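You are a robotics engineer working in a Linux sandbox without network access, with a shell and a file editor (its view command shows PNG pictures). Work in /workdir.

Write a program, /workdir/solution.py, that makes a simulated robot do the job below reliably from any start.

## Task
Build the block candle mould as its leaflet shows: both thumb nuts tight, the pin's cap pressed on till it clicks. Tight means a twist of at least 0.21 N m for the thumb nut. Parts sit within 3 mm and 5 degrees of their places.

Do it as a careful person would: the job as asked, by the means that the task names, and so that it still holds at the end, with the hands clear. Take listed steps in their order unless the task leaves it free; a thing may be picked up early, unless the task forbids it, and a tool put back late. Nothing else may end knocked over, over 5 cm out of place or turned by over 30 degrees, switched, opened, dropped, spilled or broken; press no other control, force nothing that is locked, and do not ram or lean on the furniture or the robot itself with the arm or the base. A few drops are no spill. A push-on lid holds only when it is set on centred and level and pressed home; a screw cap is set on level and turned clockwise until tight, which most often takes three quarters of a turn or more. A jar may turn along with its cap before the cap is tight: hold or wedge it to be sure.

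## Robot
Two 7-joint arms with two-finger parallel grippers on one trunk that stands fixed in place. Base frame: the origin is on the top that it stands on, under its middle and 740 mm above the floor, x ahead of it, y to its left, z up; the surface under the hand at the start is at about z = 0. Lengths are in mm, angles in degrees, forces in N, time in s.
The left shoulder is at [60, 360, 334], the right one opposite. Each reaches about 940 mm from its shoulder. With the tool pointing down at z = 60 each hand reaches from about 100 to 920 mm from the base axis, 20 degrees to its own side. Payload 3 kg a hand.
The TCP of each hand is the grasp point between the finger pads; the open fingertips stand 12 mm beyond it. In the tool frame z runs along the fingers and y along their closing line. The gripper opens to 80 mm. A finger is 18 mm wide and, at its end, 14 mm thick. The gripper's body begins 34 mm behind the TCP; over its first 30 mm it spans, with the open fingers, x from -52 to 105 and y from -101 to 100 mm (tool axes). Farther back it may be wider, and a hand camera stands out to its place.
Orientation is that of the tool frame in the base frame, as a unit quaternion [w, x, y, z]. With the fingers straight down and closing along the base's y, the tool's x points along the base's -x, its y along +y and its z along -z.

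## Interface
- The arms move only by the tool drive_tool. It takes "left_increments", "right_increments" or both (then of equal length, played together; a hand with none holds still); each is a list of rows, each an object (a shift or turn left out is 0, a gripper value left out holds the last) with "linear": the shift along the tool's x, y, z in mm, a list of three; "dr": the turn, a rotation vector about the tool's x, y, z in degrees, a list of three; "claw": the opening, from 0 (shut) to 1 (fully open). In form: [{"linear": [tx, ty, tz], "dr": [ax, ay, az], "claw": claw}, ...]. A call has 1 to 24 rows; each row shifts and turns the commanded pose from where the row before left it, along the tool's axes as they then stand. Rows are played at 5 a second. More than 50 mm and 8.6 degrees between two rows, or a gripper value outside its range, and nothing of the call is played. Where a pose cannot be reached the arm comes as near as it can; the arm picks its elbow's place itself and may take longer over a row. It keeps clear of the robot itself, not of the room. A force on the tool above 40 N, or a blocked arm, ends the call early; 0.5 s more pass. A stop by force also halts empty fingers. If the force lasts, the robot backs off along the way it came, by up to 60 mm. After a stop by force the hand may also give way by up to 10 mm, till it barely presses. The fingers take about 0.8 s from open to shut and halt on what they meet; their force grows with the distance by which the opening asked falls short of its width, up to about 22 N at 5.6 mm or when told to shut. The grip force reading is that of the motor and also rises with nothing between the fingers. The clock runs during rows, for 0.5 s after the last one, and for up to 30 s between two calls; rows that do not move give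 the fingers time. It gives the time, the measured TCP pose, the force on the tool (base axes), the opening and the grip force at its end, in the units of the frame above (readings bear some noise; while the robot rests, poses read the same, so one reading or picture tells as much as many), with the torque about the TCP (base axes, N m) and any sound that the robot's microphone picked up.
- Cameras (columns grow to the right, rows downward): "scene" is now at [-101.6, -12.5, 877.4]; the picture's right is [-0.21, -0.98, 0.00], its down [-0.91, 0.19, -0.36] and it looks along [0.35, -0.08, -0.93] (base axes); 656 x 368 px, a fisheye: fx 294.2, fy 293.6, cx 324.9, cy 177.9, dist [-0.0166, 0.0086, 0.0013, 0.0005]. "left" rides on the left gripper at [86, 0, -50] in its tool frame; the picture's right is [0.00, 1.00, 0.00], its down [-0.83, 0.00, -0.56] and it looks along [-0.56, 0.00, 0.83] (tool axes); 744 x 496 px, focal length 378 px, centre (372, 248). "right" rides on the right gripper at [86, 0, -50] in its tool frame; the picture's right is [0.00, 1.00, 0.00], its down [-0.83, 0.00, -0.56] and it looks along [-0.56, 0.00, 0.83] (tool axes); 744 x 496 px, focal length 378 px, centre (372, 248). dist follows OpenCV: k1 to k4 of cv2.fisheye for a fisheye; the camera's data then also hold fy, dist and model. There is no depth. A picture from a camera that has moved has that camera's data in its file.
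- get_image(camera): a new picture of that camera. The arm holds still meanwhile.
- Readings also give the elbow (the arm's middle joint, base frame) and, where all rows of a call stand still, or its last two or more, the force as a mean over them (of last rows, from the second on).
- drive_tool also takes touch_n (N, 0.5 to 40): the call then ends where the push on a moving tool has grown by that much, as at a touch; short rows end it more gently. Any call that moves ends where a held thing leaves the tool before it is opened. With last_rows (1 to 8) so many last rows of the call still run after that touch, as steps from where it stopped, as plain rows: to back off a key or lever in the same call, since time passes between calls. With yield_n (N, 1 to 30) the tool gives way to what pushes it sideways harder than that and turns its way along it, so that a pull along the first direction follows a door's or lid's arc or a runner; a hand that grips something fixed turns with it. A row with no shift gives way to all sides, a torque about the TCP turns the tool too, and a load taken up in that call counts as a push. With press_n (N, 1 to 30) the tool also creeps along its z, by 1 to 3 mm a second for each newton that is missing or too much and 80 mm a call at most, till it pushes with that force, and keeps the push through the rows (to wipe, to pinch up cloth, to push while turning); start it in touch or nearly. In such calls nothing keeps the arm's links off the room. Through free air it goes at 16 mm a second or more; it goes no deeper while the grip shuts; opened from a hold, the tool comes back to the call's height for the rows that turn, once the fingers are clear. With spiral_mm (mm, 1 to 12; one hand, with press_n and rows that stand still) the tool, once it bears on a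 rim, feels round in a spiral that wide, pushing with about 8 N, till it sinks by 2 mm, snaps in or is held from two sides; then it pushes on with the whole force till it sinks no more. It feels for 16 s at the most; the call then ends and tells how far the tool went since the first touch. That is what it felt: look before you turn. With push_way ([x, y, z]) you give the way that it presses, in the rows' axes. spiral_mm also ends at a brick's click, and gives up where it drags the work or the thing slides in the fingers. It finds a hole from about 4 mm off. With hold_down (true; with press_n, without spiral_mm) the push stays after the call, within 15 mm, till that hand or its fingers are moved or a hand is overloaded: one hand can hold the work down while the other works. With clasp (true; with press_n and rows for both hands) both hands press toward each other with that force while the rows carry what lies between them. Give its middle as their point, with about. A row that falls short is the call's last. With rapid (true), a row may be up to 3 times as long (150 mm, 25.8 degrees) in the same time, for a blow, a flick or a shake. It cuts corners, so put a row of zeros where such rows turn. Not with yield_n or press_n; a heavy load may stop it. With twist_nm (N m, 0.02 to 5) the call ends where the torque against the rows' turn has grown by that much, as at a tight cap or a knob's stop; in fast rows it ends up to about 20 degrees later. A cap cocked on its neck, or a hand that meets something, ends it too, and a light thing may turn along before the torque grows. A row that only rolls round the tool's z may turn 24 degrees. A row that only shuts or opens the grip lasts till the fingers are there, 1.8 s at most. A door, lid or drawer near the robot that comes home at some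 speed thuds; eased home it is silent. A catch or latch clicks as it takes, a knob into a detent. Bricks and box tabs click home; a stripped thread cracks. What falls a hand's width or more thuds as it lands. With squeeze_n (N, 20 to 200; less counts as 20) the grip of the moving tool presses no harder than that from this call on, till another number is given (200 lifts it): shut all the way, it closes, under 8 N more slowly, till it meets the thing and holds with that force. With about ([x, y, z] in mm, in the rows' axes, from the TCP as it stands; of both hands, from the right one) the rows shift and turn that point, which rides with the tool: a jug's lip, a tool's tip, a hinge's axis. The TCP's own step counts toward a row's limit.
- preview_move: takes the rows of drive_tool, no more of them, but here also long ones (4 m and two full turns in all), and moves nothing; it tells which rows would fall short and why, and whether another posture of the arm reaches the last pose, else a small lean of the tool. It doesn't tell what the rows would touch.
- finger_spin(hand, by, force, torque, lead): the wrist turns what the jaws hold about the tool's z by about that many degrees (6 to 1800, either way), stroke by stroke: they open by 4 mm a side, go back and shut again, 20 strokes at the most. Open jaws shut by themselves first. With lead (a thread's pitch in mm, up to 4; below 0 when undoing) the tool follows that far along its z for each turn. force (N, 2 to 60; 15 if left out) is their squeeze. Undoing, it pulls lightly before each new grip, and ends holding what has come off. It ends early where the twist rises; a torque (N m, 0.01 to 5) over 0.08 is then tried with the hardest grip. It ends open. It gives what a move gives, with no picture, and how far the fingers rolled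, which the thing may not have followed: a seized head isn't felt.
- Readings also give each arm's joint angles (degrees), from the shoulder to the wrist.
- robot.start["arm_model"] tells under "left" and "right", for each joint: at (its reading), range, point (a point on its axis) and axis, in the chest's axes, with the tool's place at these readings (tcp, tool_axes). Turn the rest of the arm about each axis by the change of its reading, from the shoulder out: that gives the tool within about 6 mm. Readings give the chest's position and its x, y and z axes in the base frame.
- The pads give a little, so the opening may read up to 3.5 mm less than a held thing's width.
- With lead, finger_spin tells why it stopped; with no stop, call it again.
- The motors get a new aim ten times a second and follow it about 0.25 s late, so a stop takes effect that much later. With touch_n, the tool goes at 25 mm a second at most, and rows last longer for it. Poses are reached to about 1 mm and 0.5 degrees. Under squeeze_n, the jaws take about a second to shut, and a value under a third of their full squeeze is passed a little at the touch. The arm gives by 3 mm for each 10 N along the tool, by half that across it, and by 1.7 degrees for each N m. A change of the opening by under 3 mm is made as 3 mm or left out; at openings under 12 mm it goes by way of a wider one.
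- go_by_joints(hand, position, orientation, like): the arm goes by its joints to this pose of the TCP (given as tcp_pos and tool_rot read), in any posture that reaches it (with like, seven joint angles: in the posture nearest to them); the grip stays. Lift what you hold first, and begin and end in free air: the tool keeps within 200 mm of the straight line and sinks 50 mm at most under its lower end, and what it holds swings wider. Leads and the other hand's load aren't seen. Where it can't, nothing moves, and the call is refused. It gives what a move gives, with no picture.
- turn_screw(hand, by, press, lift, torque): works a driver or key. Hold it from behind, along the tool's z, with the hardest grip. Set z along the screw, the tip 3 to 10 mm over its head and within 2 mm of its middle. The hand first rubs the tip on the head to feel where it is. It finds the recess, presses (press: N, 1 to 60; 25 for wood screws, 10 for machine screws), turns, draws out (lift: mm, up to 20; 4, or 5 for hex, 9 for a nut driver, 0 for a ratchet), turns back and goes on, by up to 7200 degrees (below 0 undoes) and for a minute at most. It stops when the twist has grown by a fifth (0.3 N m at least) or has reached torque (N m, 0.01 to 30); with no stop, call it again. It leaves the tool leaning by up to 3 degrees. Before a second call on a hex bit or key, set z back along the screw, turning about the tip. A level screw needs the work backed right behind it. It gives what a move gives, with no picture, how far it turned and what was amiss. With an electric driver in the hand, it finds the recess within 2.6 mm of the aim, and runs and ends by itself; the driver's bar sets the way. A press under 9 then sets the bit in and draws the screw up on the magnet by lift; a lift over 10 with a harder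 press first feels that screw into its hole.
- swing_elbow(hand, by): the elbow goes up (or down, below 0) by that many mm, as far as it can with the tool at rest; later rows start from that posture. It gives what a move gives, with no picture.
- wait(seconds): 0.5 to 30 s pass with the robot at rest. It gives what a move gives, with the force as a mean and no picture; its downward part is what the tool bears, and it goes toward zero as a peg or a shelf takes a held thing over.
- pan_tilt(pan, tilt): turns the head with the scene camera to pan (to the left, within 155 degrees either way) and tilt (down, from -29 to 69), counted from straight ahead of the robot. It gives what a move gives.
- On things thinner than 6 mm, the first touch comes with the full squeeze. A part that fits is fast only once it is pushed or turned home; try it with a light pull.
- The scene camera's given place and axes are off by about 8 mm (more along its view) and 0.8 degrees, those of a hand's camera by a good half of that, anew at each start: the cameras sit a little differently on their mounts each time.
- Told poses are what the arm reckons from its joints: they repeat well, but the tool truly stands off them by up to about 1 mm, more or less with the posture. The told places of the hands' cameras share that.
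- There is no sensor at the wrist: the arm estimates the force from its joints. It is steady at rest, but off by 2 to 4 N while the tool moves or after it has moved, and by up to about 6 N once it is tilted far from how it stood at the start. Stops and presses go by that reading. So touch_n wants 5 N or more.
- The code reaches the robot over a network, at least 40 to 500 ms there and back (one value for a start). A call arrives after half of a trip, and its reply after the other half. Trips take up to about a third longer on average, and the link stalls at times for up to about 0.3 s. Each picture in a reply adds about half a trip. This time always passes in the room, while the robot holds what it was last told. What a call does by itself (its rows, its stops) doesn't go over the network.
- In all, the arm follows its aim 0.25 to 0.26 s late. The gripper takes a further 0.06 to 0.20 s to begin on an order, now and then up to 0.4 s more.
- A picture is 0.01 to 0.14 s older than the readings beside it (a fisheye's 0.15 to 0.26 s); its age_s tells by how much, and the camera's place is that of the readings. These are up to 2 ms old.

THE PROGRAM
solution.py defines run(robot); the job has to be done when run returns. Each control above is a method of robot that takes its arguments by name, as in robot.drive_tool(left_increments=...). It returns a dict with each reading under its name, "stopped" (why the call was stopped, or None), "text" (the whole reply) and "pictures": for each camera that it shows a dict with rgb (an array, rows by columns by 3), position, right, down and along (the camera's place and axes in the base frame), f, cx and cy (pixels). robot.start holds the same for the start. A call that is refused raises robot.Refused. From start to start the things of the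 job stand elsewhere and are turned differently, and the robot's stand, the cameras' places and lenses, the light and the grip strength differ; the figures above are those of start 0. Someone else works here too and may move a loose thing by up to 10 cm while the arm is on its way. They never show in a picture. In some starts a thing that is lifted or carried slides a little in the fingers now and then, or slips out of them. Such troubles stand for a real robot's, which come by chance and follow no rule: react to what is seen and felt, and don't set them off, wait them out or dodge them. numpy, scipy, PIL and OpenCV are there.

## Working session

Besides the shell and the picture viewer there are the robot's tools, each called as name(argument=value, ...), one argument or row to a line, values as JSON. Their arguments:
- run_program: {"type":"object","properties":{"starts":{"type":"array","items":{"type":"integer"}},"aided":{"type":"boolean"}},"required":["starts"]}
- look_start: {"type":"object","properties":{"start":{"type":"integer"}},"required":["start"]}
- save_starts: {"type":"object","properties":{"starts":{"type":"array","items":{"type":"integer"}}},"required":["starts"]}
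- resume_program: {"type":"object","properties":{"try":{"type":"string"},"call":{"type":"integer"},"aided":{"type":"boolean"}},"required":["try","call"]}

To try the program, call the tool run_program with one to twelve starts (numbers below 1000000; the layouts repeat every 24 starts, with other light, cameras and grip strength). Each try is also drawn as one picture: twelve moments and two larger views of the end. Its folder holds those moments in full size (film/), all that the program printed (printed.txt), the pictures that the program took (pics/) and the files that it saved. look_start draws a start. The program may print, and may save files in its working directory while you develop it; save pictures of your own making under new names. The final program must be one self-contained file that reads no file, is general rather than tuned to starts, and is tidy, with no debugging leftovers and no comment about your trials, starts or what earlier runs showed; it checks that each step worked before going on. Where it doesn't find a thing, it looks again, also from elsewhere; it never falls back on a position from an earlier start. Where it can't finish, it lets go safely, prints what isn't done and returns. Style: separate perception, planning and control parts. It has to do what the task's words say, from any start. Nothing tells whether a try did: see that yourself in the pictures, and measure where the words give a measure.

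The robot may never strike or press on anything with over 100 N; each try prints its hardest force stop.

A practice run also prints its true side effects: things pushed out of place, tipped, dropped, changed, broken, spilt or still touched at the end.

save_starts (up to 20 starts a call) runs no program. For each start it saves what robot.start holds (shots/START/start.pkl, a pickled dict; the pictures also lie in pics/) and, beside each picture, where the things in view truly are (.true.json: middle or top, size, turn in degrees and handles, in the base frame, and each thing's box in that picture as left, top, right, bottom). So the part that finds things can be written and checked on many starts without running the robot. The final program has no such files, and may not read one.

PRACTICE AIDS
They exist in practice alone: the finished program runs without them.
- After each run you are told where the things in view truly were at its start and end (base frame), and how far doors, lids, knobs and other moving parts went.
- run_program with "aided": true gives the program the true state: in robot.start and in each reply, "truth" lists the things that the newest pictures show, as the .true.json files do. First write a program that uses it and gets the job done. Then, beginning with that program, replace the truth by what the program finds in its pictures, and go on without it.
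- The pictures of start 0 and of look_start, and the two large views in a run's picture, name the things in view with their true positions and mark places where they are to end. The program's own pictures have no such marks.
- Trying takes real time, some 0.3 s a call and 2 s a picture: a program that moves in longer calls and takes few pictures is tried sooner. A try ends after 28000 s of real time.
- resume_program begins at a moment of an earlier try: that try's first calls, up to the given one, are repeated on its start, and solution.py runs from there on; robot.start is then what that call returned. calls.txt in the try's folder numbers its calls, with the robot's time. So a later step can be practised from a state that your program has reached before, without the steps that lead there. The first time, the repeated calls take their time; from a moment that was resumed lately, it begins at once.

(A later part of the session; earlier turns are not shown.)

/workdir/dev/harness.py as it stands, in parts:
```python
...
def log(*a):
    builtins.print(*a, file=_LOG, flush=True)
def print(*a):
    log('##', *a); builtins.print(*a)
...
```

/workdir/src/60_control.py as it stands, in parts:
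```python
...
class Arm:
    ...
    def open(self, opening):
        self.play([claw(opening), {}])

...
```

```bash
cd /workdir; bash dev/sum.sh 060 | cut -c1-1500; for d in runs/060*; do echo $d; python3 - $d <<'EOF'
import re,sys
s=''
for l in open(sys.argv[1]+'/log.txt'):
    if l.startswith('  stroke'):
        w=l.split(); s+= (('.' if float(w[-1])>0 else '<') if '{}' in l else ('T%s'%w[-1] if 'None' not in l else 'f'))
    if l.startswith('  gauge'): s+=' '
    if 'passed its limit' in l: s+=' FORCE@'+l.split()[0]+' '
print(re.sub(r'\.{4,}',lambda m:f'({len(m[0])})',s))
EOF
done; awk '{print $(NF-1)}' tmp/mc_cap.txt | sort | uniq -c; grep NONE tmp/mc_cap.txt
```

```text
== 060_start109
cap:r12(11)>None pad:r30(3) pin:r(2) post:l(2) post:r(2) post:r(1) post:r12(2) fram:r(1) SLID[-1.7 0.1 1.6 -0.9 -4.1 -0.6] bar:l(3) <INJECT jog [119.0, 127.0] [119.0, 127.0]> nut:l(2) {Trouble: the left hand was stopped: stopped in row 5 (left hand): the held thing left the tool; the command} {The nut is no longer in the fingers.} <SEEK nut [372.8 -110.1 14.1 178.5 0.3 0.7] 0.9 None [0.89, 0.89, 0.9, 0.9]> {The nut is found 43 mm from where it was thought to be, tilted by 178 degrees.} nut:r156(8)>None <SEEK nut [329. -175.3 12.6 84.2 -35.9 -34.1] 0.83 None [0.4, 0.67, 0.68, 0.83]> {The nut is found 4 mm from where it was thought to be, tilted by 90 degrees.} nut:l44(4) nut:l(3) A:l0 <INJECT tightened 35 True [117.0, 125.0] [[125.0, 139.0], [131.0, 145.0]]> A:r0 <INJECT tightened 36 True [117.0, 125.0] [[125.0, 139.0], [125.0, 139.0]]> {A nut has come to bear too soon.} A:l0 A:r0 A:r0 <INJECT jog [117.0, 125.0] [117.0, 125.0]> A:l0 <INJECT tightened 34 True [117.0, 125.0] [[125.0, 139.0], [125.0, 139.0]]> A:r0 <INJECT tightened 35 True [117.0, 125.0] [[125.0, 139.0], [125.0, 139.0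]]> cap:r(2) MOVED cap[0.7 0.4 -0.3 2.2 -2.5 0.1] sits[-0.4 0.7 -0.3 2.2 -2.5 0.1] {The mould is built.} {cpu 330 wall 2619 clock 1838}
== 060_start114
nut:r12(13)>None pad:r30(3) pin:r(1) post:r12(3) post:r(1) post:r(1) post:l(3) fram:r(1) SLID[0.1 0.1 0.1 0.5 -2.8 0.1] dn1.6 bar:r(2) SLID[-0.7 0.2 -0.1 -0.1 3.6 -0.0] bar:r3(0) <INJECT jog [119.0, 127.0] [119.0, 127.0]> nut:r25(3) {Trouble: the right hand was stopped: stopped in row 6 (right hand): the held thing left the tool; the comma} {The nut is no longer in the fingers.} <SEEK nut [501.5 -440.7 -0.6 0. 0. 0.] 0.93 None [0.93]> {The nut is found 1 mm from where it was thought to be, tilted by 0 degrees.} nut:r25(3) nut:r38(6) A:l0 <INJECT tightened 36 True [117.0, 125.0] [[125.0, 139.0], [131.0, 145.0]]> A:r0 <INJECT tightened 36 True [117.0, 125.0] [[125.0, 139.0], [125.0, 139.0]]> {A nut has come to bear too soon.} A:l0 A:r0 A:r0 <INJECT jog [117.0, 125.0] [117.0, 125.0]> A:l0 <INJECT tightened 35 True [117.0, 125.0] [[125.0, 139.0], [125.0, 139.0]]> A:r0 <INJECT tightened 35 True [117.0, 125.0] [[125.0, 139.0], [125.0, 139.0]]> cap:r(1) A:r0 {The mould is built.} {cpu 204 wall 2701 clock 1988}
== 060_start117
pad:r46(14)>None pad:r30(4) pin:r12(2) post:r25(4) {Trouble: the right arm was stopped: stopped (right hand): the held thing left the tool; the commanded pose } {The post is no longer in the fingers.} <SEEK post [439.8 -363.2 31.8 6.1 -129.9 -123.4] 0.75 None [0.54, 0.74, 0.75, 0.75]> {The post is found 49 mm from where it was thought to be, tilted by 93 degrees.} post:r110(4)>None post:r114(0)>None post:r114(1) MOVED post[-0.1 -2.3 2.0 -0.1 -0.0 -0.2] post:r(1) post:r(1) {Trouble: there is no free way for the right arm.} post:r(1) {Trouble: there is no free way for the right arm.} post:r12(2) post:l(2) fram:r(1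) dn10.9 bar:r(2) MOVED pin[0.7 0.1 -2.6 0.1 -1.5 -0.0] <INJECT jog [119.0, 127.0] [119.0, 127.0]> MOVED bar[3.6 -0.2 2.1 0.1 -0.6 0.1] sits[1.3 -0.7 2.1 0.1 -0.6 0.1] nut:r25(4) nut:r25(3) SLID[-3.1 -0.2 1.9 0.1 0.6 0.0] dn-3.0 A:r38 {A nut has come to bear too soon.} A:r38 A:r12 <INJECT jog [119.0, 127.0] [119.0, 127.0]> <INJECT tightened 22 False [119.0, 127.0] [[131.0, 145.0], [127.0, 141.0]]> A:r38 {A nut has come to bear too soon.} A:r38 A:r12 <INJECT jog [119.0, 127.0] [117.0, 125.0]> <INJECT tightened 20 False [117.0, 125.0] [[131.0, 145.0], [127.0, 141.0]]> A:r38 <INJECT tightened 34 True [117.0, 125.0] [[125.0, 139.0], [125.0, 139.0]]> A:r12 <INJECT tightened 35 True [117.0, 125.0] [[125.0, 139.0], [125.0, 139.0]]> cap:r12(3) p3.6 SPIRAL[1.3 2.1 6.7 0.1 -0.1 0.1] {The mould is built.} {cpu 263 wall 2834 clock 2100}
== 060_start217
pad:r30(4) {Trouble: the right arm was stopped: stopped (right hand): the held thing left the tool; the commanded pose } {The pad is no longer in the fingers.} <SEEK pad [210.6 -705. 22.8 75.5 -59.3 -59.1] 0.94 None [0.94, 0.94, 0.94, 0.94]> {The pad is found 45 mm from where it was thought to be, tilted by 90 degrees.} pad:r30(4) SLID[-0.1 0.6 1.0 -0.5 5.6 0.4] {Trouble: the right hand was stopped: stopped in row 8 (right hand): the held thing left the tool; the comma} {The pad is no longer in the fingers.} <SEEK pad [383. -412.9 18.6 -1.7 -6.7 136.4] 0.82 base [0.0, 0.82]> {The pad is found 16 mm from where it was thought to be, tilted by 5 degrees.} pad:r30(4) p3.5 SPIRAL[-1.9 -0.5 3.2 -0.4 1.9 0.4] pin:r(1) p5.2 SPIRAL[-1.3 -0.9 1.0 -0.2 -0.2 1.1] {Trouble: the pin is held up at the mouth of its place.} pin:r(1) p3.8 SPIRAL[1.2 -0.8 0.8 -0.2 -0.4 0.8] {Trouble: the pin is held up at the mouth of its place.} pin:r(1) p4.2 SPIRAL[1.6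 0.5 1.0 0.0 0.2 1.1] {Trouble: the pin is held up at the mouth of its place.} SLID[-0.5 -0.1 -1.6 -0.0 -0.2 0.0] pin:r1(1) p4.5 SPIRAL[1.3 -0.9 0.9 0.2 -0.8 1.0] {Trouble: the pin is held up at the mouth of its place.} pin:r1(1) p3.6 SPIRAL[1.4 -1.4 1.0 -0.1 -0.2 1.2] {Trouble: the pin is held up at the mouth of its place.} SLID[-1.7 -0.1 -1.0 -0.0 1.0 0.0] pin:r(1) p3.9 SPIRAL[-1.3 -0.7 1.1 -0.0 0.2 0.6] {Trouble: the pin is held up at the mouth of its place.} pin:r(1) MOVED pad[0.0 -0.7 0.9 0.7 -4.9 -0.3] p3.1 SPIRAL[-1.4 0.0 1.1 -0.1 0.2 0.4
== 060_start223
pad:r50(7) pin:r(2) post:l(2) post:r(1) {Trouble: the right hand was stopped: stopped in row 6 (right hand): the held thing left the tool; the comma} {The post is no longer in the fingers.} <SEEK post [319.8 121.2 4.2 0.2 0. -99.8] 0.75 rack [0.52, 0.69, 0.74, 0.75]> {The post is found 1 mm from where it was thought to be, tilted by 0 degrees.} post:r(1) {Trouble: the right hand was stopped: stopped in row 10 (right hand): the held thing left the tool; the comm} {The post is no longer in the fingers.} <SEEK post [317.9 122.5 19.5 20.5 -24.2 -96.5] 0.42 None [0.35, 0.37, 0.42, 0.42]> <SEEK post [322.2 121.9 13.3 21.3 -25. -97.2] 0.55 None [0.35, 0.37, 0.45, 0.55]> <SEEK post [465.4 500.4 11.8 90. -12.6 12.2] 0.41 None [0.32, 0.34, 0.34, 0.41]> <SEEK post [321.5 121.9 13.9 21.3 -24.8 -96.7] 0.59 None [0.33, 0.39, 0.39, 0.59]> <SEEK post [211.3 -113.5 6.7 -1.9 -0.2 28.8] 0.33 base [0.3, 0.3, 0.3, 0.33]> <SEEK post [337.4 -47. 14.4 91.7 9.7 31.9] 0.45 None [0.4, 0.43, 0.45, 0.45]> {The post is found 23 mm from where it was thought to be, tilted by 29 degrees.} MOVED post[-0.4 1.1 0.7 8.4 0.3 -0.1] post:r(1) post:r(1) post:r25(3) fram:r(1) {Trouble: the frame is not seen where it should be.} <SEEK frame [371.5 -337.7 10.8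 0. 0. 89.3] 0.78 None [0.48, 0.76, 0.76, 0.78]> {The frame is found 1 mm from where it was thought to be, tilted by 0 degrees.} fram:r(1) SLID[-0.2 0.4 0.1 0.5 -2.1 -0.2] bar:l12(4) <INJECT jog [119.0, 127.0] [119.0, 127.0]> sits[-1.6 -0.2 0.7 0.0 0.4 0.0] nut:l(
== 060_start235
pad:r30(6) p4.0 SPIRAL[-1.8 0.1 3.1 0.1 2.0 -0.1] pin:r(0) post:r(0) post:r(1) post:r(1) post:r(1) fram:r(1) SLID[1.1 -0.3 0.9 -0.2 -4.3 0.0] bar:r(3) <INJECT jog [119.0, 127.0] [119.0, 127.0]> nut:r25(3) nut:l(3) {Trouble: the left hand was stopped: stopped in row 10 (left hand): the held thing left the tool; the comman} {The nut is no longer in the fingers.} <SEEK nut [95.8 -161.4 14.5 176.5 -25.5 -1.1] 0.86 None [0.84, 0.84, 0.85, 0.86]> {The nut is found 87 mm from where it was thought to be, tilted by 178 degrees.} nut:r129(11)>None <SEEK nut [448.3 -12.8 12.9 84.9 -37.6 -36.4] 0.84 None [0.72, 0.72, 0.81, 0.84]> {The nut is found 4 mm from where it was thought to be, tilted by 91 degrees.} nut:r91(4) A:r0 <INJECT tightened 35 True [117.0, 125.0] [[125.0, 139.0], [131.0, 145.0]]> A:r0 <INJECT tightened 36 True [117.0, 125.0] [[125.0, 139.0], [125.0, 139.0]]> {A nut has come to bear too soon.} A:r0 A:r0 A:r0 <INJECT jog [117.0, 125.0] [117.0, 125.0]> A:r0 <INJECT tightened 34 True [117.0, 125.0] [[125.0, 139.0], [125.0, 139.0]]> A:r0 <INJECT tightened 35 True [117.0, 125.0] [[125.0, 139.0], [125.0, 139.0]]> cap:l(3) {Trouble: the left hand was stopped: stopped in row 4 (left hand): the held thing left the tool; the command} {The cap is no longer in the fingers.} <SEEK cap [244.8 -149.6 8.3 83.2 -42.9 -38.6] 0.96 None [0.94, 0.95, 0.96, 0.96]> {The cap is found 137 mm from where it was thought to be, tilted by 91 degrees.} cap:r79(4) {The mould is built.} {cpu 550 wall 299
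runs/060_start109
 (20)ffffffffffT37fffffT60T13T2..T0T0T23..  (20)ffffffffffffffffT8T2T1..T22T1T1..  <<< <<< ffT10T2T3..T24T2T24..  ffT20T0T26..T0T1T1.. 
runs/060_start114
 (20)ffffffffffT4ffffffT4T2T2..T1T3T20..  (20)ffffffffffffffffT6T9T11..T1T1T2..  <<< <<< T21ffT23T2T23..T0T0T0..  ffT20T15T18..T0T30T1.. 
runs/060_start117
 (20)fffffT18T21T20..T1T1T1..  <<< fT19T21T23..T0T0T30..  <<< ffffffffffffffT33T1T0..T7T6T6..  (20)fffT15ffffffffT45ffffT9T1T0..T16T16T17.. 
runs/060_start217
 FORCE@149 
runs/060_start223
 (4) FORCE@671 < FORCE@stroke (15)fffT37ffffffffffffT26T52T11..T1T0T2..  (20)fffffffffffT18 FORCE@846 T0 FORCE@stroke  FORCE@848 T0 FORCE@stroke ..fffT27T16T30..T7T8T9..  <<< <<< ffT17T6T8..T1T1T0..  ffT43T0T0..T11T11T11.. 
runs/060_start235
 (20)ffffffffT23fffffffT23T6T2..T0T2T2..  (20)ffffffffffffffffT4T8T8..T0T1T0..  <<< <<< ffT38T-1T0..T8T8T8..  T16ffT7T3T0..T9T9T9.. 
     15 NONE
      4 drag
    269 take
113 [  87. -267.] NONE 9
115 [ 155. -315.] NONE 6
113 [ 165. -289.] NONE 11
115 [ 171. -365.] NONE 6
113 [ 158. -380.] NONE 30
113 [ 132. -304.] NONE 8
114 [310. -16.] NONE 22
117 [ 241. -429.] NONE 27
109 [ 717. -388.] NONE 45
113 [  81. -257.] NONE 7
110 [ 145. -288.] NONE 5
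116 [ 205. -448.] NONE 12
110 [ 127. -295.] NONE 6
113 [ 124. -285.] NONE 8
113 [ 139. -292.] NONE 6
```

```bash
cd /workdir; ls; ls src dev | head -100; wc -l src/*
```

```text
__pycache__
dev
log.txt
pics
runs
shots
solution.py
src
start0
tmp
dev:
ba.py
base0.py
cm.py
dims.py
ends.py
env.py
ev.py
final.py
gripset.py
gs.py
harness.py
lay.py
layid.py
layouts.pkl
lg.sh
m_all.py
m_bar.py
m_cap.py
m_drag.py
m_drop.py
m_flip.py
m_hang.py
m_mix.py
m_n73.py
m_near.py
m_null.py
m_nut.py
m_nut2.py
m_ped.py
m_rake.py
m_rake2.py
m_self.py
m_servo.py
m_short.py
m_slide.py
m_steps.py
m_survey.py
m_tw.py
meas.py
meas2.py
meas3.py
mk.py
mont.py
p_lay.py
p_over.py
p_self.py
pp.py
rp.py
sub.py
sum.sh
t_18.py
t_cap.py
t_capfit.py
t_case.py
t_fall.py
t_fallwhy.py
t_find.py
t_fit.py
t_flip.py
t_frames.py
t_grip.py
t_hard.py
t_inhand.py
t_kin.py
t_map.py
t_opt.py
t_opt2.py
t_plan.py
t_prof.py
t_reach.py
t_replay.py
t_reseek.py
t_retrack.py
t_seek.py
t_seekset.py
t_seekshow.py
t_self.py
t_selfeval.py
t_selffit.py
t_selfres.py
t_surv.py
t_surv2.py
t_tab.py
t_why.py
tr.py
world.py

src:
10_geometry.py
20_kit.py
30_perception.py
40_arm_model.py
50_planner.py
60_control.py
70_lookout.py
80_job.py
   176 src/10_geometry.py
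   378 src/20_kit.py
   485 src/30_perception.py
   152 src/40_arm_model.py
   519 src/50_planner.py
   322 src/60_control.py
   272 src/70_lookout.py
   454 src/80_job.py
  2758 total
```

```bash
cd /workdir; cp tmp/solution_055.py solution.py; ls runs/060_start217 | head -30; head -c 7000 runs/060_start217/log.txt
```

```text
calls.txt
cp_0.pkl
cp_survey.pkl
events.pkl
film
film.png
log.txt
pics
printed.txt
solution.py
v106.png
v109.png
v112.png
v115.png
v118.png
v12.png
v121.png
v127.png
v129.png
v131.png
v137.png
v141.png
v143.png
v145.png
v147.png
v15.png
v155.png
v157.png
v162.png
v164.png
1 2s drive r 7  p [ 341.4 -539.1  399.9] z [-0. -0.] F [ 0.1 -2.5 -0.7] M [ 0.2  -0.02  0.02] w 80.0 [-31 -41  -1 146  -1  75 -32]  
2 4s drive l 4  p [496.1 -64.  400.2] z [ 0. -0.] F [-0.5 -1.  -1. ] M [ 0.05 -0.09  0.09] w 80.0   
3 6s go_by l 0  p [299.1 359.9 539.9] z [0. 0.] F [ 0.4 -0.5  0.6] M [ 0.07 -0.1   0.  ] w 80.0 [  0 -54   0 132   0 102   0]  
4 8s go_by r 0  p [ 391.2 -430.8  508.6] z [-0.56 -0.  ] F [ 0.1 -1.  -1.2] M [ 0.24 -0.03 -0.07] w 80.0 [ -5 -16  -3 108  -6 121  -9]  
5 9s drive r 1  p [ 391.3 -430.9  508.4] z [-0.56  0.  ] F [-1.6 -1.1 -1. ] M [ 0.3  -0.31 -0.09] w 80.0   
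6 image right
7 11s go_by r 0  p [391.5 -60.6 508.2] z [-0.56  0.  ] F [-0.8 -1.2  2.7] M [ 0.13 -0.24 -0.21] w 80.0 [ 12  -2  20  94  20 116  36]  
8 12s drive r 1  p [391.4 -60.7 509.1] z [-0.56  0.  ] F [-0.3 -1.6  1.5] M [ 0.16 -0.27 -0.06] w 80.0   
9 image right
10 20s go_by r 0  p [ 423.1 -422.   327.2] z [-0.55  0.09] F [-1.2  0.2 -0.7] M [-0.14 -0.1   0.04] w 80.0 [ -1  -9  -8 127  -1  96   1]  
11 22s drive r 1  p [ 422.4 -422.5  327. ] z [-0.55  0.09] F [ 0.   0.4 -0.8] M [-0.04  0.03 -0.17] w 80.0   
12 image right
   track 0 base [12] d [-0.96  1.58 -6.53  0.58  0.15  0.46] z -8.1 sup 0.96 480
13 25s go_by r 0  p [ 343.1 -482.3  320.5] z [-0.1  -0.18] F [ 0.7  0.7 -0.6] M [-0.04  0.11  0.11] w 80.0 [-19 -43   2 159 -11  67 -73]  
14 26s drive r 1  p [ 343.6 -481.9  320.4] z [-0.1  -0.18] F [ 0.9  1.  -0.8] M [-0.1   0.16  0.14] w 80.0   
15 image right
   track 1 base [15] d [ 0.04 -2.34 -6.77  0.2   0.27  0.41] z -8.3 sup 0.88 547
16 31s go_by r 0  p [ 366.7 -339.2  320.2] z [-0.04  0.2 ] F [-0.5 -2.4 -1.6] M [ 0.33 -0.18 -0.04] w 80.0 [ -1 -43  -2 159  11  67  73]  
17 32s drive r 1  p [ 366.7 -339.3  320.2] z [-0.04  0.2 ] F [-0.9 -2.5 -1.9] M [ 0.34 -0.22 -0.04] w 80.0   
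18 image right
   track 2 base [18] d [-2.12  3.29 -5.23  0.39  0.52  0.41] z -6.8 sup 1.0 483
19 34s go_by r 0  p [ 285.4 -399.1  314.5] z [-0.13  0.02] F [ 0.9 -1.8  1.6] M [ 0.18  0.05 -0.05] w 80.0 [ 33 -70 -36 163 -30  90  33]  
20 35s drive r 1  p [ 285.4 -399.1  314.1] z [-0.14  0.02] F [ 1.1 -1.3  2.1] M [0.11 0.08 0.  ] w 80.0   
21 image right
   track 3 base [21] d [-5.88 -0.98 -5.79  0.24  0.99  0.29] z -7.4 sup 0.97 529
22 40s go_by r 0  p [ 368.6 -399.   329.6] z [ 0.32 -0.38] F [ 0.3 -1.  -1.9] M [-0.14  0.06  0.34] w 80.0 [ 63 -82 -43 166 -72  99 -80]  
23 40s drive r 1  p [ 368.6 -399.   329.6] z [ 0.32 -0.38] F [ 0.2 -0.9 -2.1] M [-0.16  0.05  0.34] w 80.0   
24 image right
   track 4 base [24] d [-1.94 -2.55 -4.83  0.32  0.84  0.32] z -6.4 sup 0.99 481
25 44s go_by r 0  p [ 402.7 -378.4  327.1] z [-0.28 -0.48] F [ 2.  -0.6 -0.6] M [ 0.03  0.17 -0.1 ] w 80.0 [ 10 -23   1 143 -25  84 -42]  
26 45s drive r 1  p [ 402.5 -378.8  327.3] z [-0.27 -0.49] F [ 2.1 -0.5 -1. ] M [ 0.    0.21 -0.14] w 80.0   
27 image right
   track 5 base [27] d [-2.24  0.02 -5.95  0.58  0.55  0.47] z -7.5 sup 0.95 478
28 48s go_by r 0  p [ 388.5 -455.7  326.9] z [-0.1   0.55] F [-1.5  0.1  1.1] M [-0.36 -0.13 -0.18] w 80.0 [-30 -23   0 143  25  84  41]  
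29 49s drive r 1  p [ 388.4 -455.9  327.1] z [-0.1   0.55] F [-1.1  0.3  0.5] M [-0.32 -0.09 -0.22] w 80.0   
30 image right
   track 6 base [30] d [ 1.79  1.95 -6.82  0.49  0.67  0.4 ] z -8.4 sup 0.94 480
31 52s go_by r 0  p [ 367.7 -429.8  329.5] z [0.32 0.38] F [-0.7  0.4  0.8] M [-0.36 -0.02 -0.02] w 80.0 [-73 -61  36 160  60  89  65]  
32 53s drive r 1  p [ 367.7 -429.9  329.7] z [0.32 0.38] F [-0.8  0.6  0.7] M [-0.37 -0.03 -0.03] w 80.0   
33 image right
   track 7 base [33] d [ 3.37  2.26 -7.26  0.52  0.15  0.29] z -8.8 sup 0.95 479
calibrated right 8 0.25 [ 1.39  0.01 -7.16  0.05 -0.03  0.  ] [-0.   -0.06 -0.11 -0.1   0.27  0.    0.  ]
   track 8 base [12, 15, 18, 21, 24, 27, 30, 33] d [-0.09 -1.49  1.53  0.22  0.41  0.21] z -0.0 sup 0.95 3957
  at [ 382.32 -413.47   -0.02    0.13   -0.    136.53]
search rack [ 301.7 -212.     0.5    0.     0.1  -92.6] 0.73
search frame [ 407.9 -628.4   12.3    0.1   -0.1   91.6] 0.84
search bar [ 320.  -630.8   12.1    0.1   -0.1   91.7] 0.87
search pad [  54.5 -567.5    0.4    0.    -0.    29.9] 0.79
search nut [ 203.8 -607.6    0.1    0.     0.     0. ] 0.89
search nut [ 271.2 -584.5   -0.    -0.     0.     0. ] 0.88
search cap [ 223.8 -550.2   -0.    -0.    -0.    -0. ] 0.91
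leaflet [ 534. -449.    0.] -87 0.65
leaflet [516. 201.  -0.] -92 0.54
=== checkpoint survey call 33
MOVE pad right at [-15.     0.    20.39] lean 30 drop 0 cost 4.1 to [ 382.32 -413.47   17.  ] base
34 73s drive r 2  p [ 367.7 -429.9  329.7] z [0.32 0.38] F [-0.5  0.4  0.6] M [-0.36 -0.01 -0.01] w 62.0   
35 76s go_by r 0  p [ 373.8 -545.3  465.7] z [0.72 0.59] F [0.3 2.  2.2] M [-0.23  0.38 -0.22] w 62.0 [-46 -38 -13 148  61  84  45]  
36 78s go_by r 0  p [ 294.3 -756.1  379. ] z [0.92 0.32] F [-0.5 -0.7  1.6] M [-0.16  0.46  0.06] w 62.0 [-23 -14 -58 136  64  82  24]  
37 80s go_by r 0  p [ 105.5 -896.1  364.9] z [ 0.81 -0.17] F [ 1.  -0.6  2.2] M [-0.09  0.27  0.15] w 62.0 [   1    9 -105  124   67   79    4]  
38 82s go_by r 0  p [  38.  -619.7  329.5] z [0.43 0.25] F [ 1.  -2.4  0.1] M [0.18 0.12 0.16] w 62.0 [  16   55 -136  150   39  108    7]  
39 83s drive r 1  p [  37.7 -619.7  329.7] z [0.43 0.25] F [ 1.4 -2.5 -0.1] M [0.24 0.15 0.16] w 62.0   
40 preview_move every row is in reach
41 image right
   track 9 pad [41] d [ 1.03 -1.5  -0.44  0.    0.    0.03] z -0.4 sup 0.99 112
42 89s drive r 22  p [  38.1 -617.4   83.7] z [0.43 0.26] F [-1.4 -0.1  2.5] M [-0.12  0.17  0.02] w 62.0 [ -9  33 -87 162  62  66  -4]  
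43 image right
   track 10 pad [41, 43] d [ 1.03 -2.23 -1.12  0.   -0.    0.24] z -1.1 sup 0.91 224
44 92s drive r 6  p [  43.  -573.8   44. ] z [0.43 0.26] F [-1.  -0.8  1.6] M [-0.04 -0.09 -0.09] w 62.0   
45 image right
   track 11 pad [41, 43, 45] d [ 0.91 -2.49  0.09 -0.   -0.    0.  ] z 0.1 sup 0.82 336
   track 12 pad [41, 43, 45] d [ 0.92 -2.49  0.17 -0.01 -0.    0.02] z 0.2 sup 0.82 336
46 94s drive r 7 {'touch_n': 9} p [  43.3 -575.3   20.4] z [0.43 0.26] F [-0.6 -1.3  1. ] M [0.   0.02 0.1 ] w 62.0 [-24  36 -64 164  77  60 -15]  
47 96s drive r 2  p [  43.5 -575.3   20.3] z [0.43 0.26] F [-0.6 -1.5  1.2] M [0.02 0.03 0.1 ] w 44.0   
  gripped 44.0
48 98s drive r 6  p [  43.1 -575.4   45.2] z [0.43 0.26] F [-1.9  0.  -1.3] M [-0.07 -0.3   0.08] w 44.0   
49 100s drive r 6  p [  38.2 -617.7   84.8] z [0.43 0.25] F [-0.3  1.3 -0.8] M [-0.29 -0.01 -0.15] w 44.0   
50 103s drive r 14  p [  38.4 -619.   329.8] z [0.43 0.25] F [-0.3 -1.4 -1.4] M [0.25 0.03 0.02] w 44.0 [  17   55 -136  150   39  108    7]  
51 image right
   track 13 pad [51] d [ 0.29 -0.    0.08 -0.09 -0.02 -0.17] z 310.3 sup 0.74 92
  SLID [ 0.47 -0.08 -0.21 -0.3   1.12  0.14]
REFUSED go_by_joints {'hand': 'right', 'position': [274.1553427956264, -675.4650960705549, 338.9372748149957], 'orientation': [-0.2521847334445407, 0.36126959431052, 0.8481729606727338, 0.29409143004832267], 'like': [21.99371952169507, 1.5912231427098007, -83.38282507
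```

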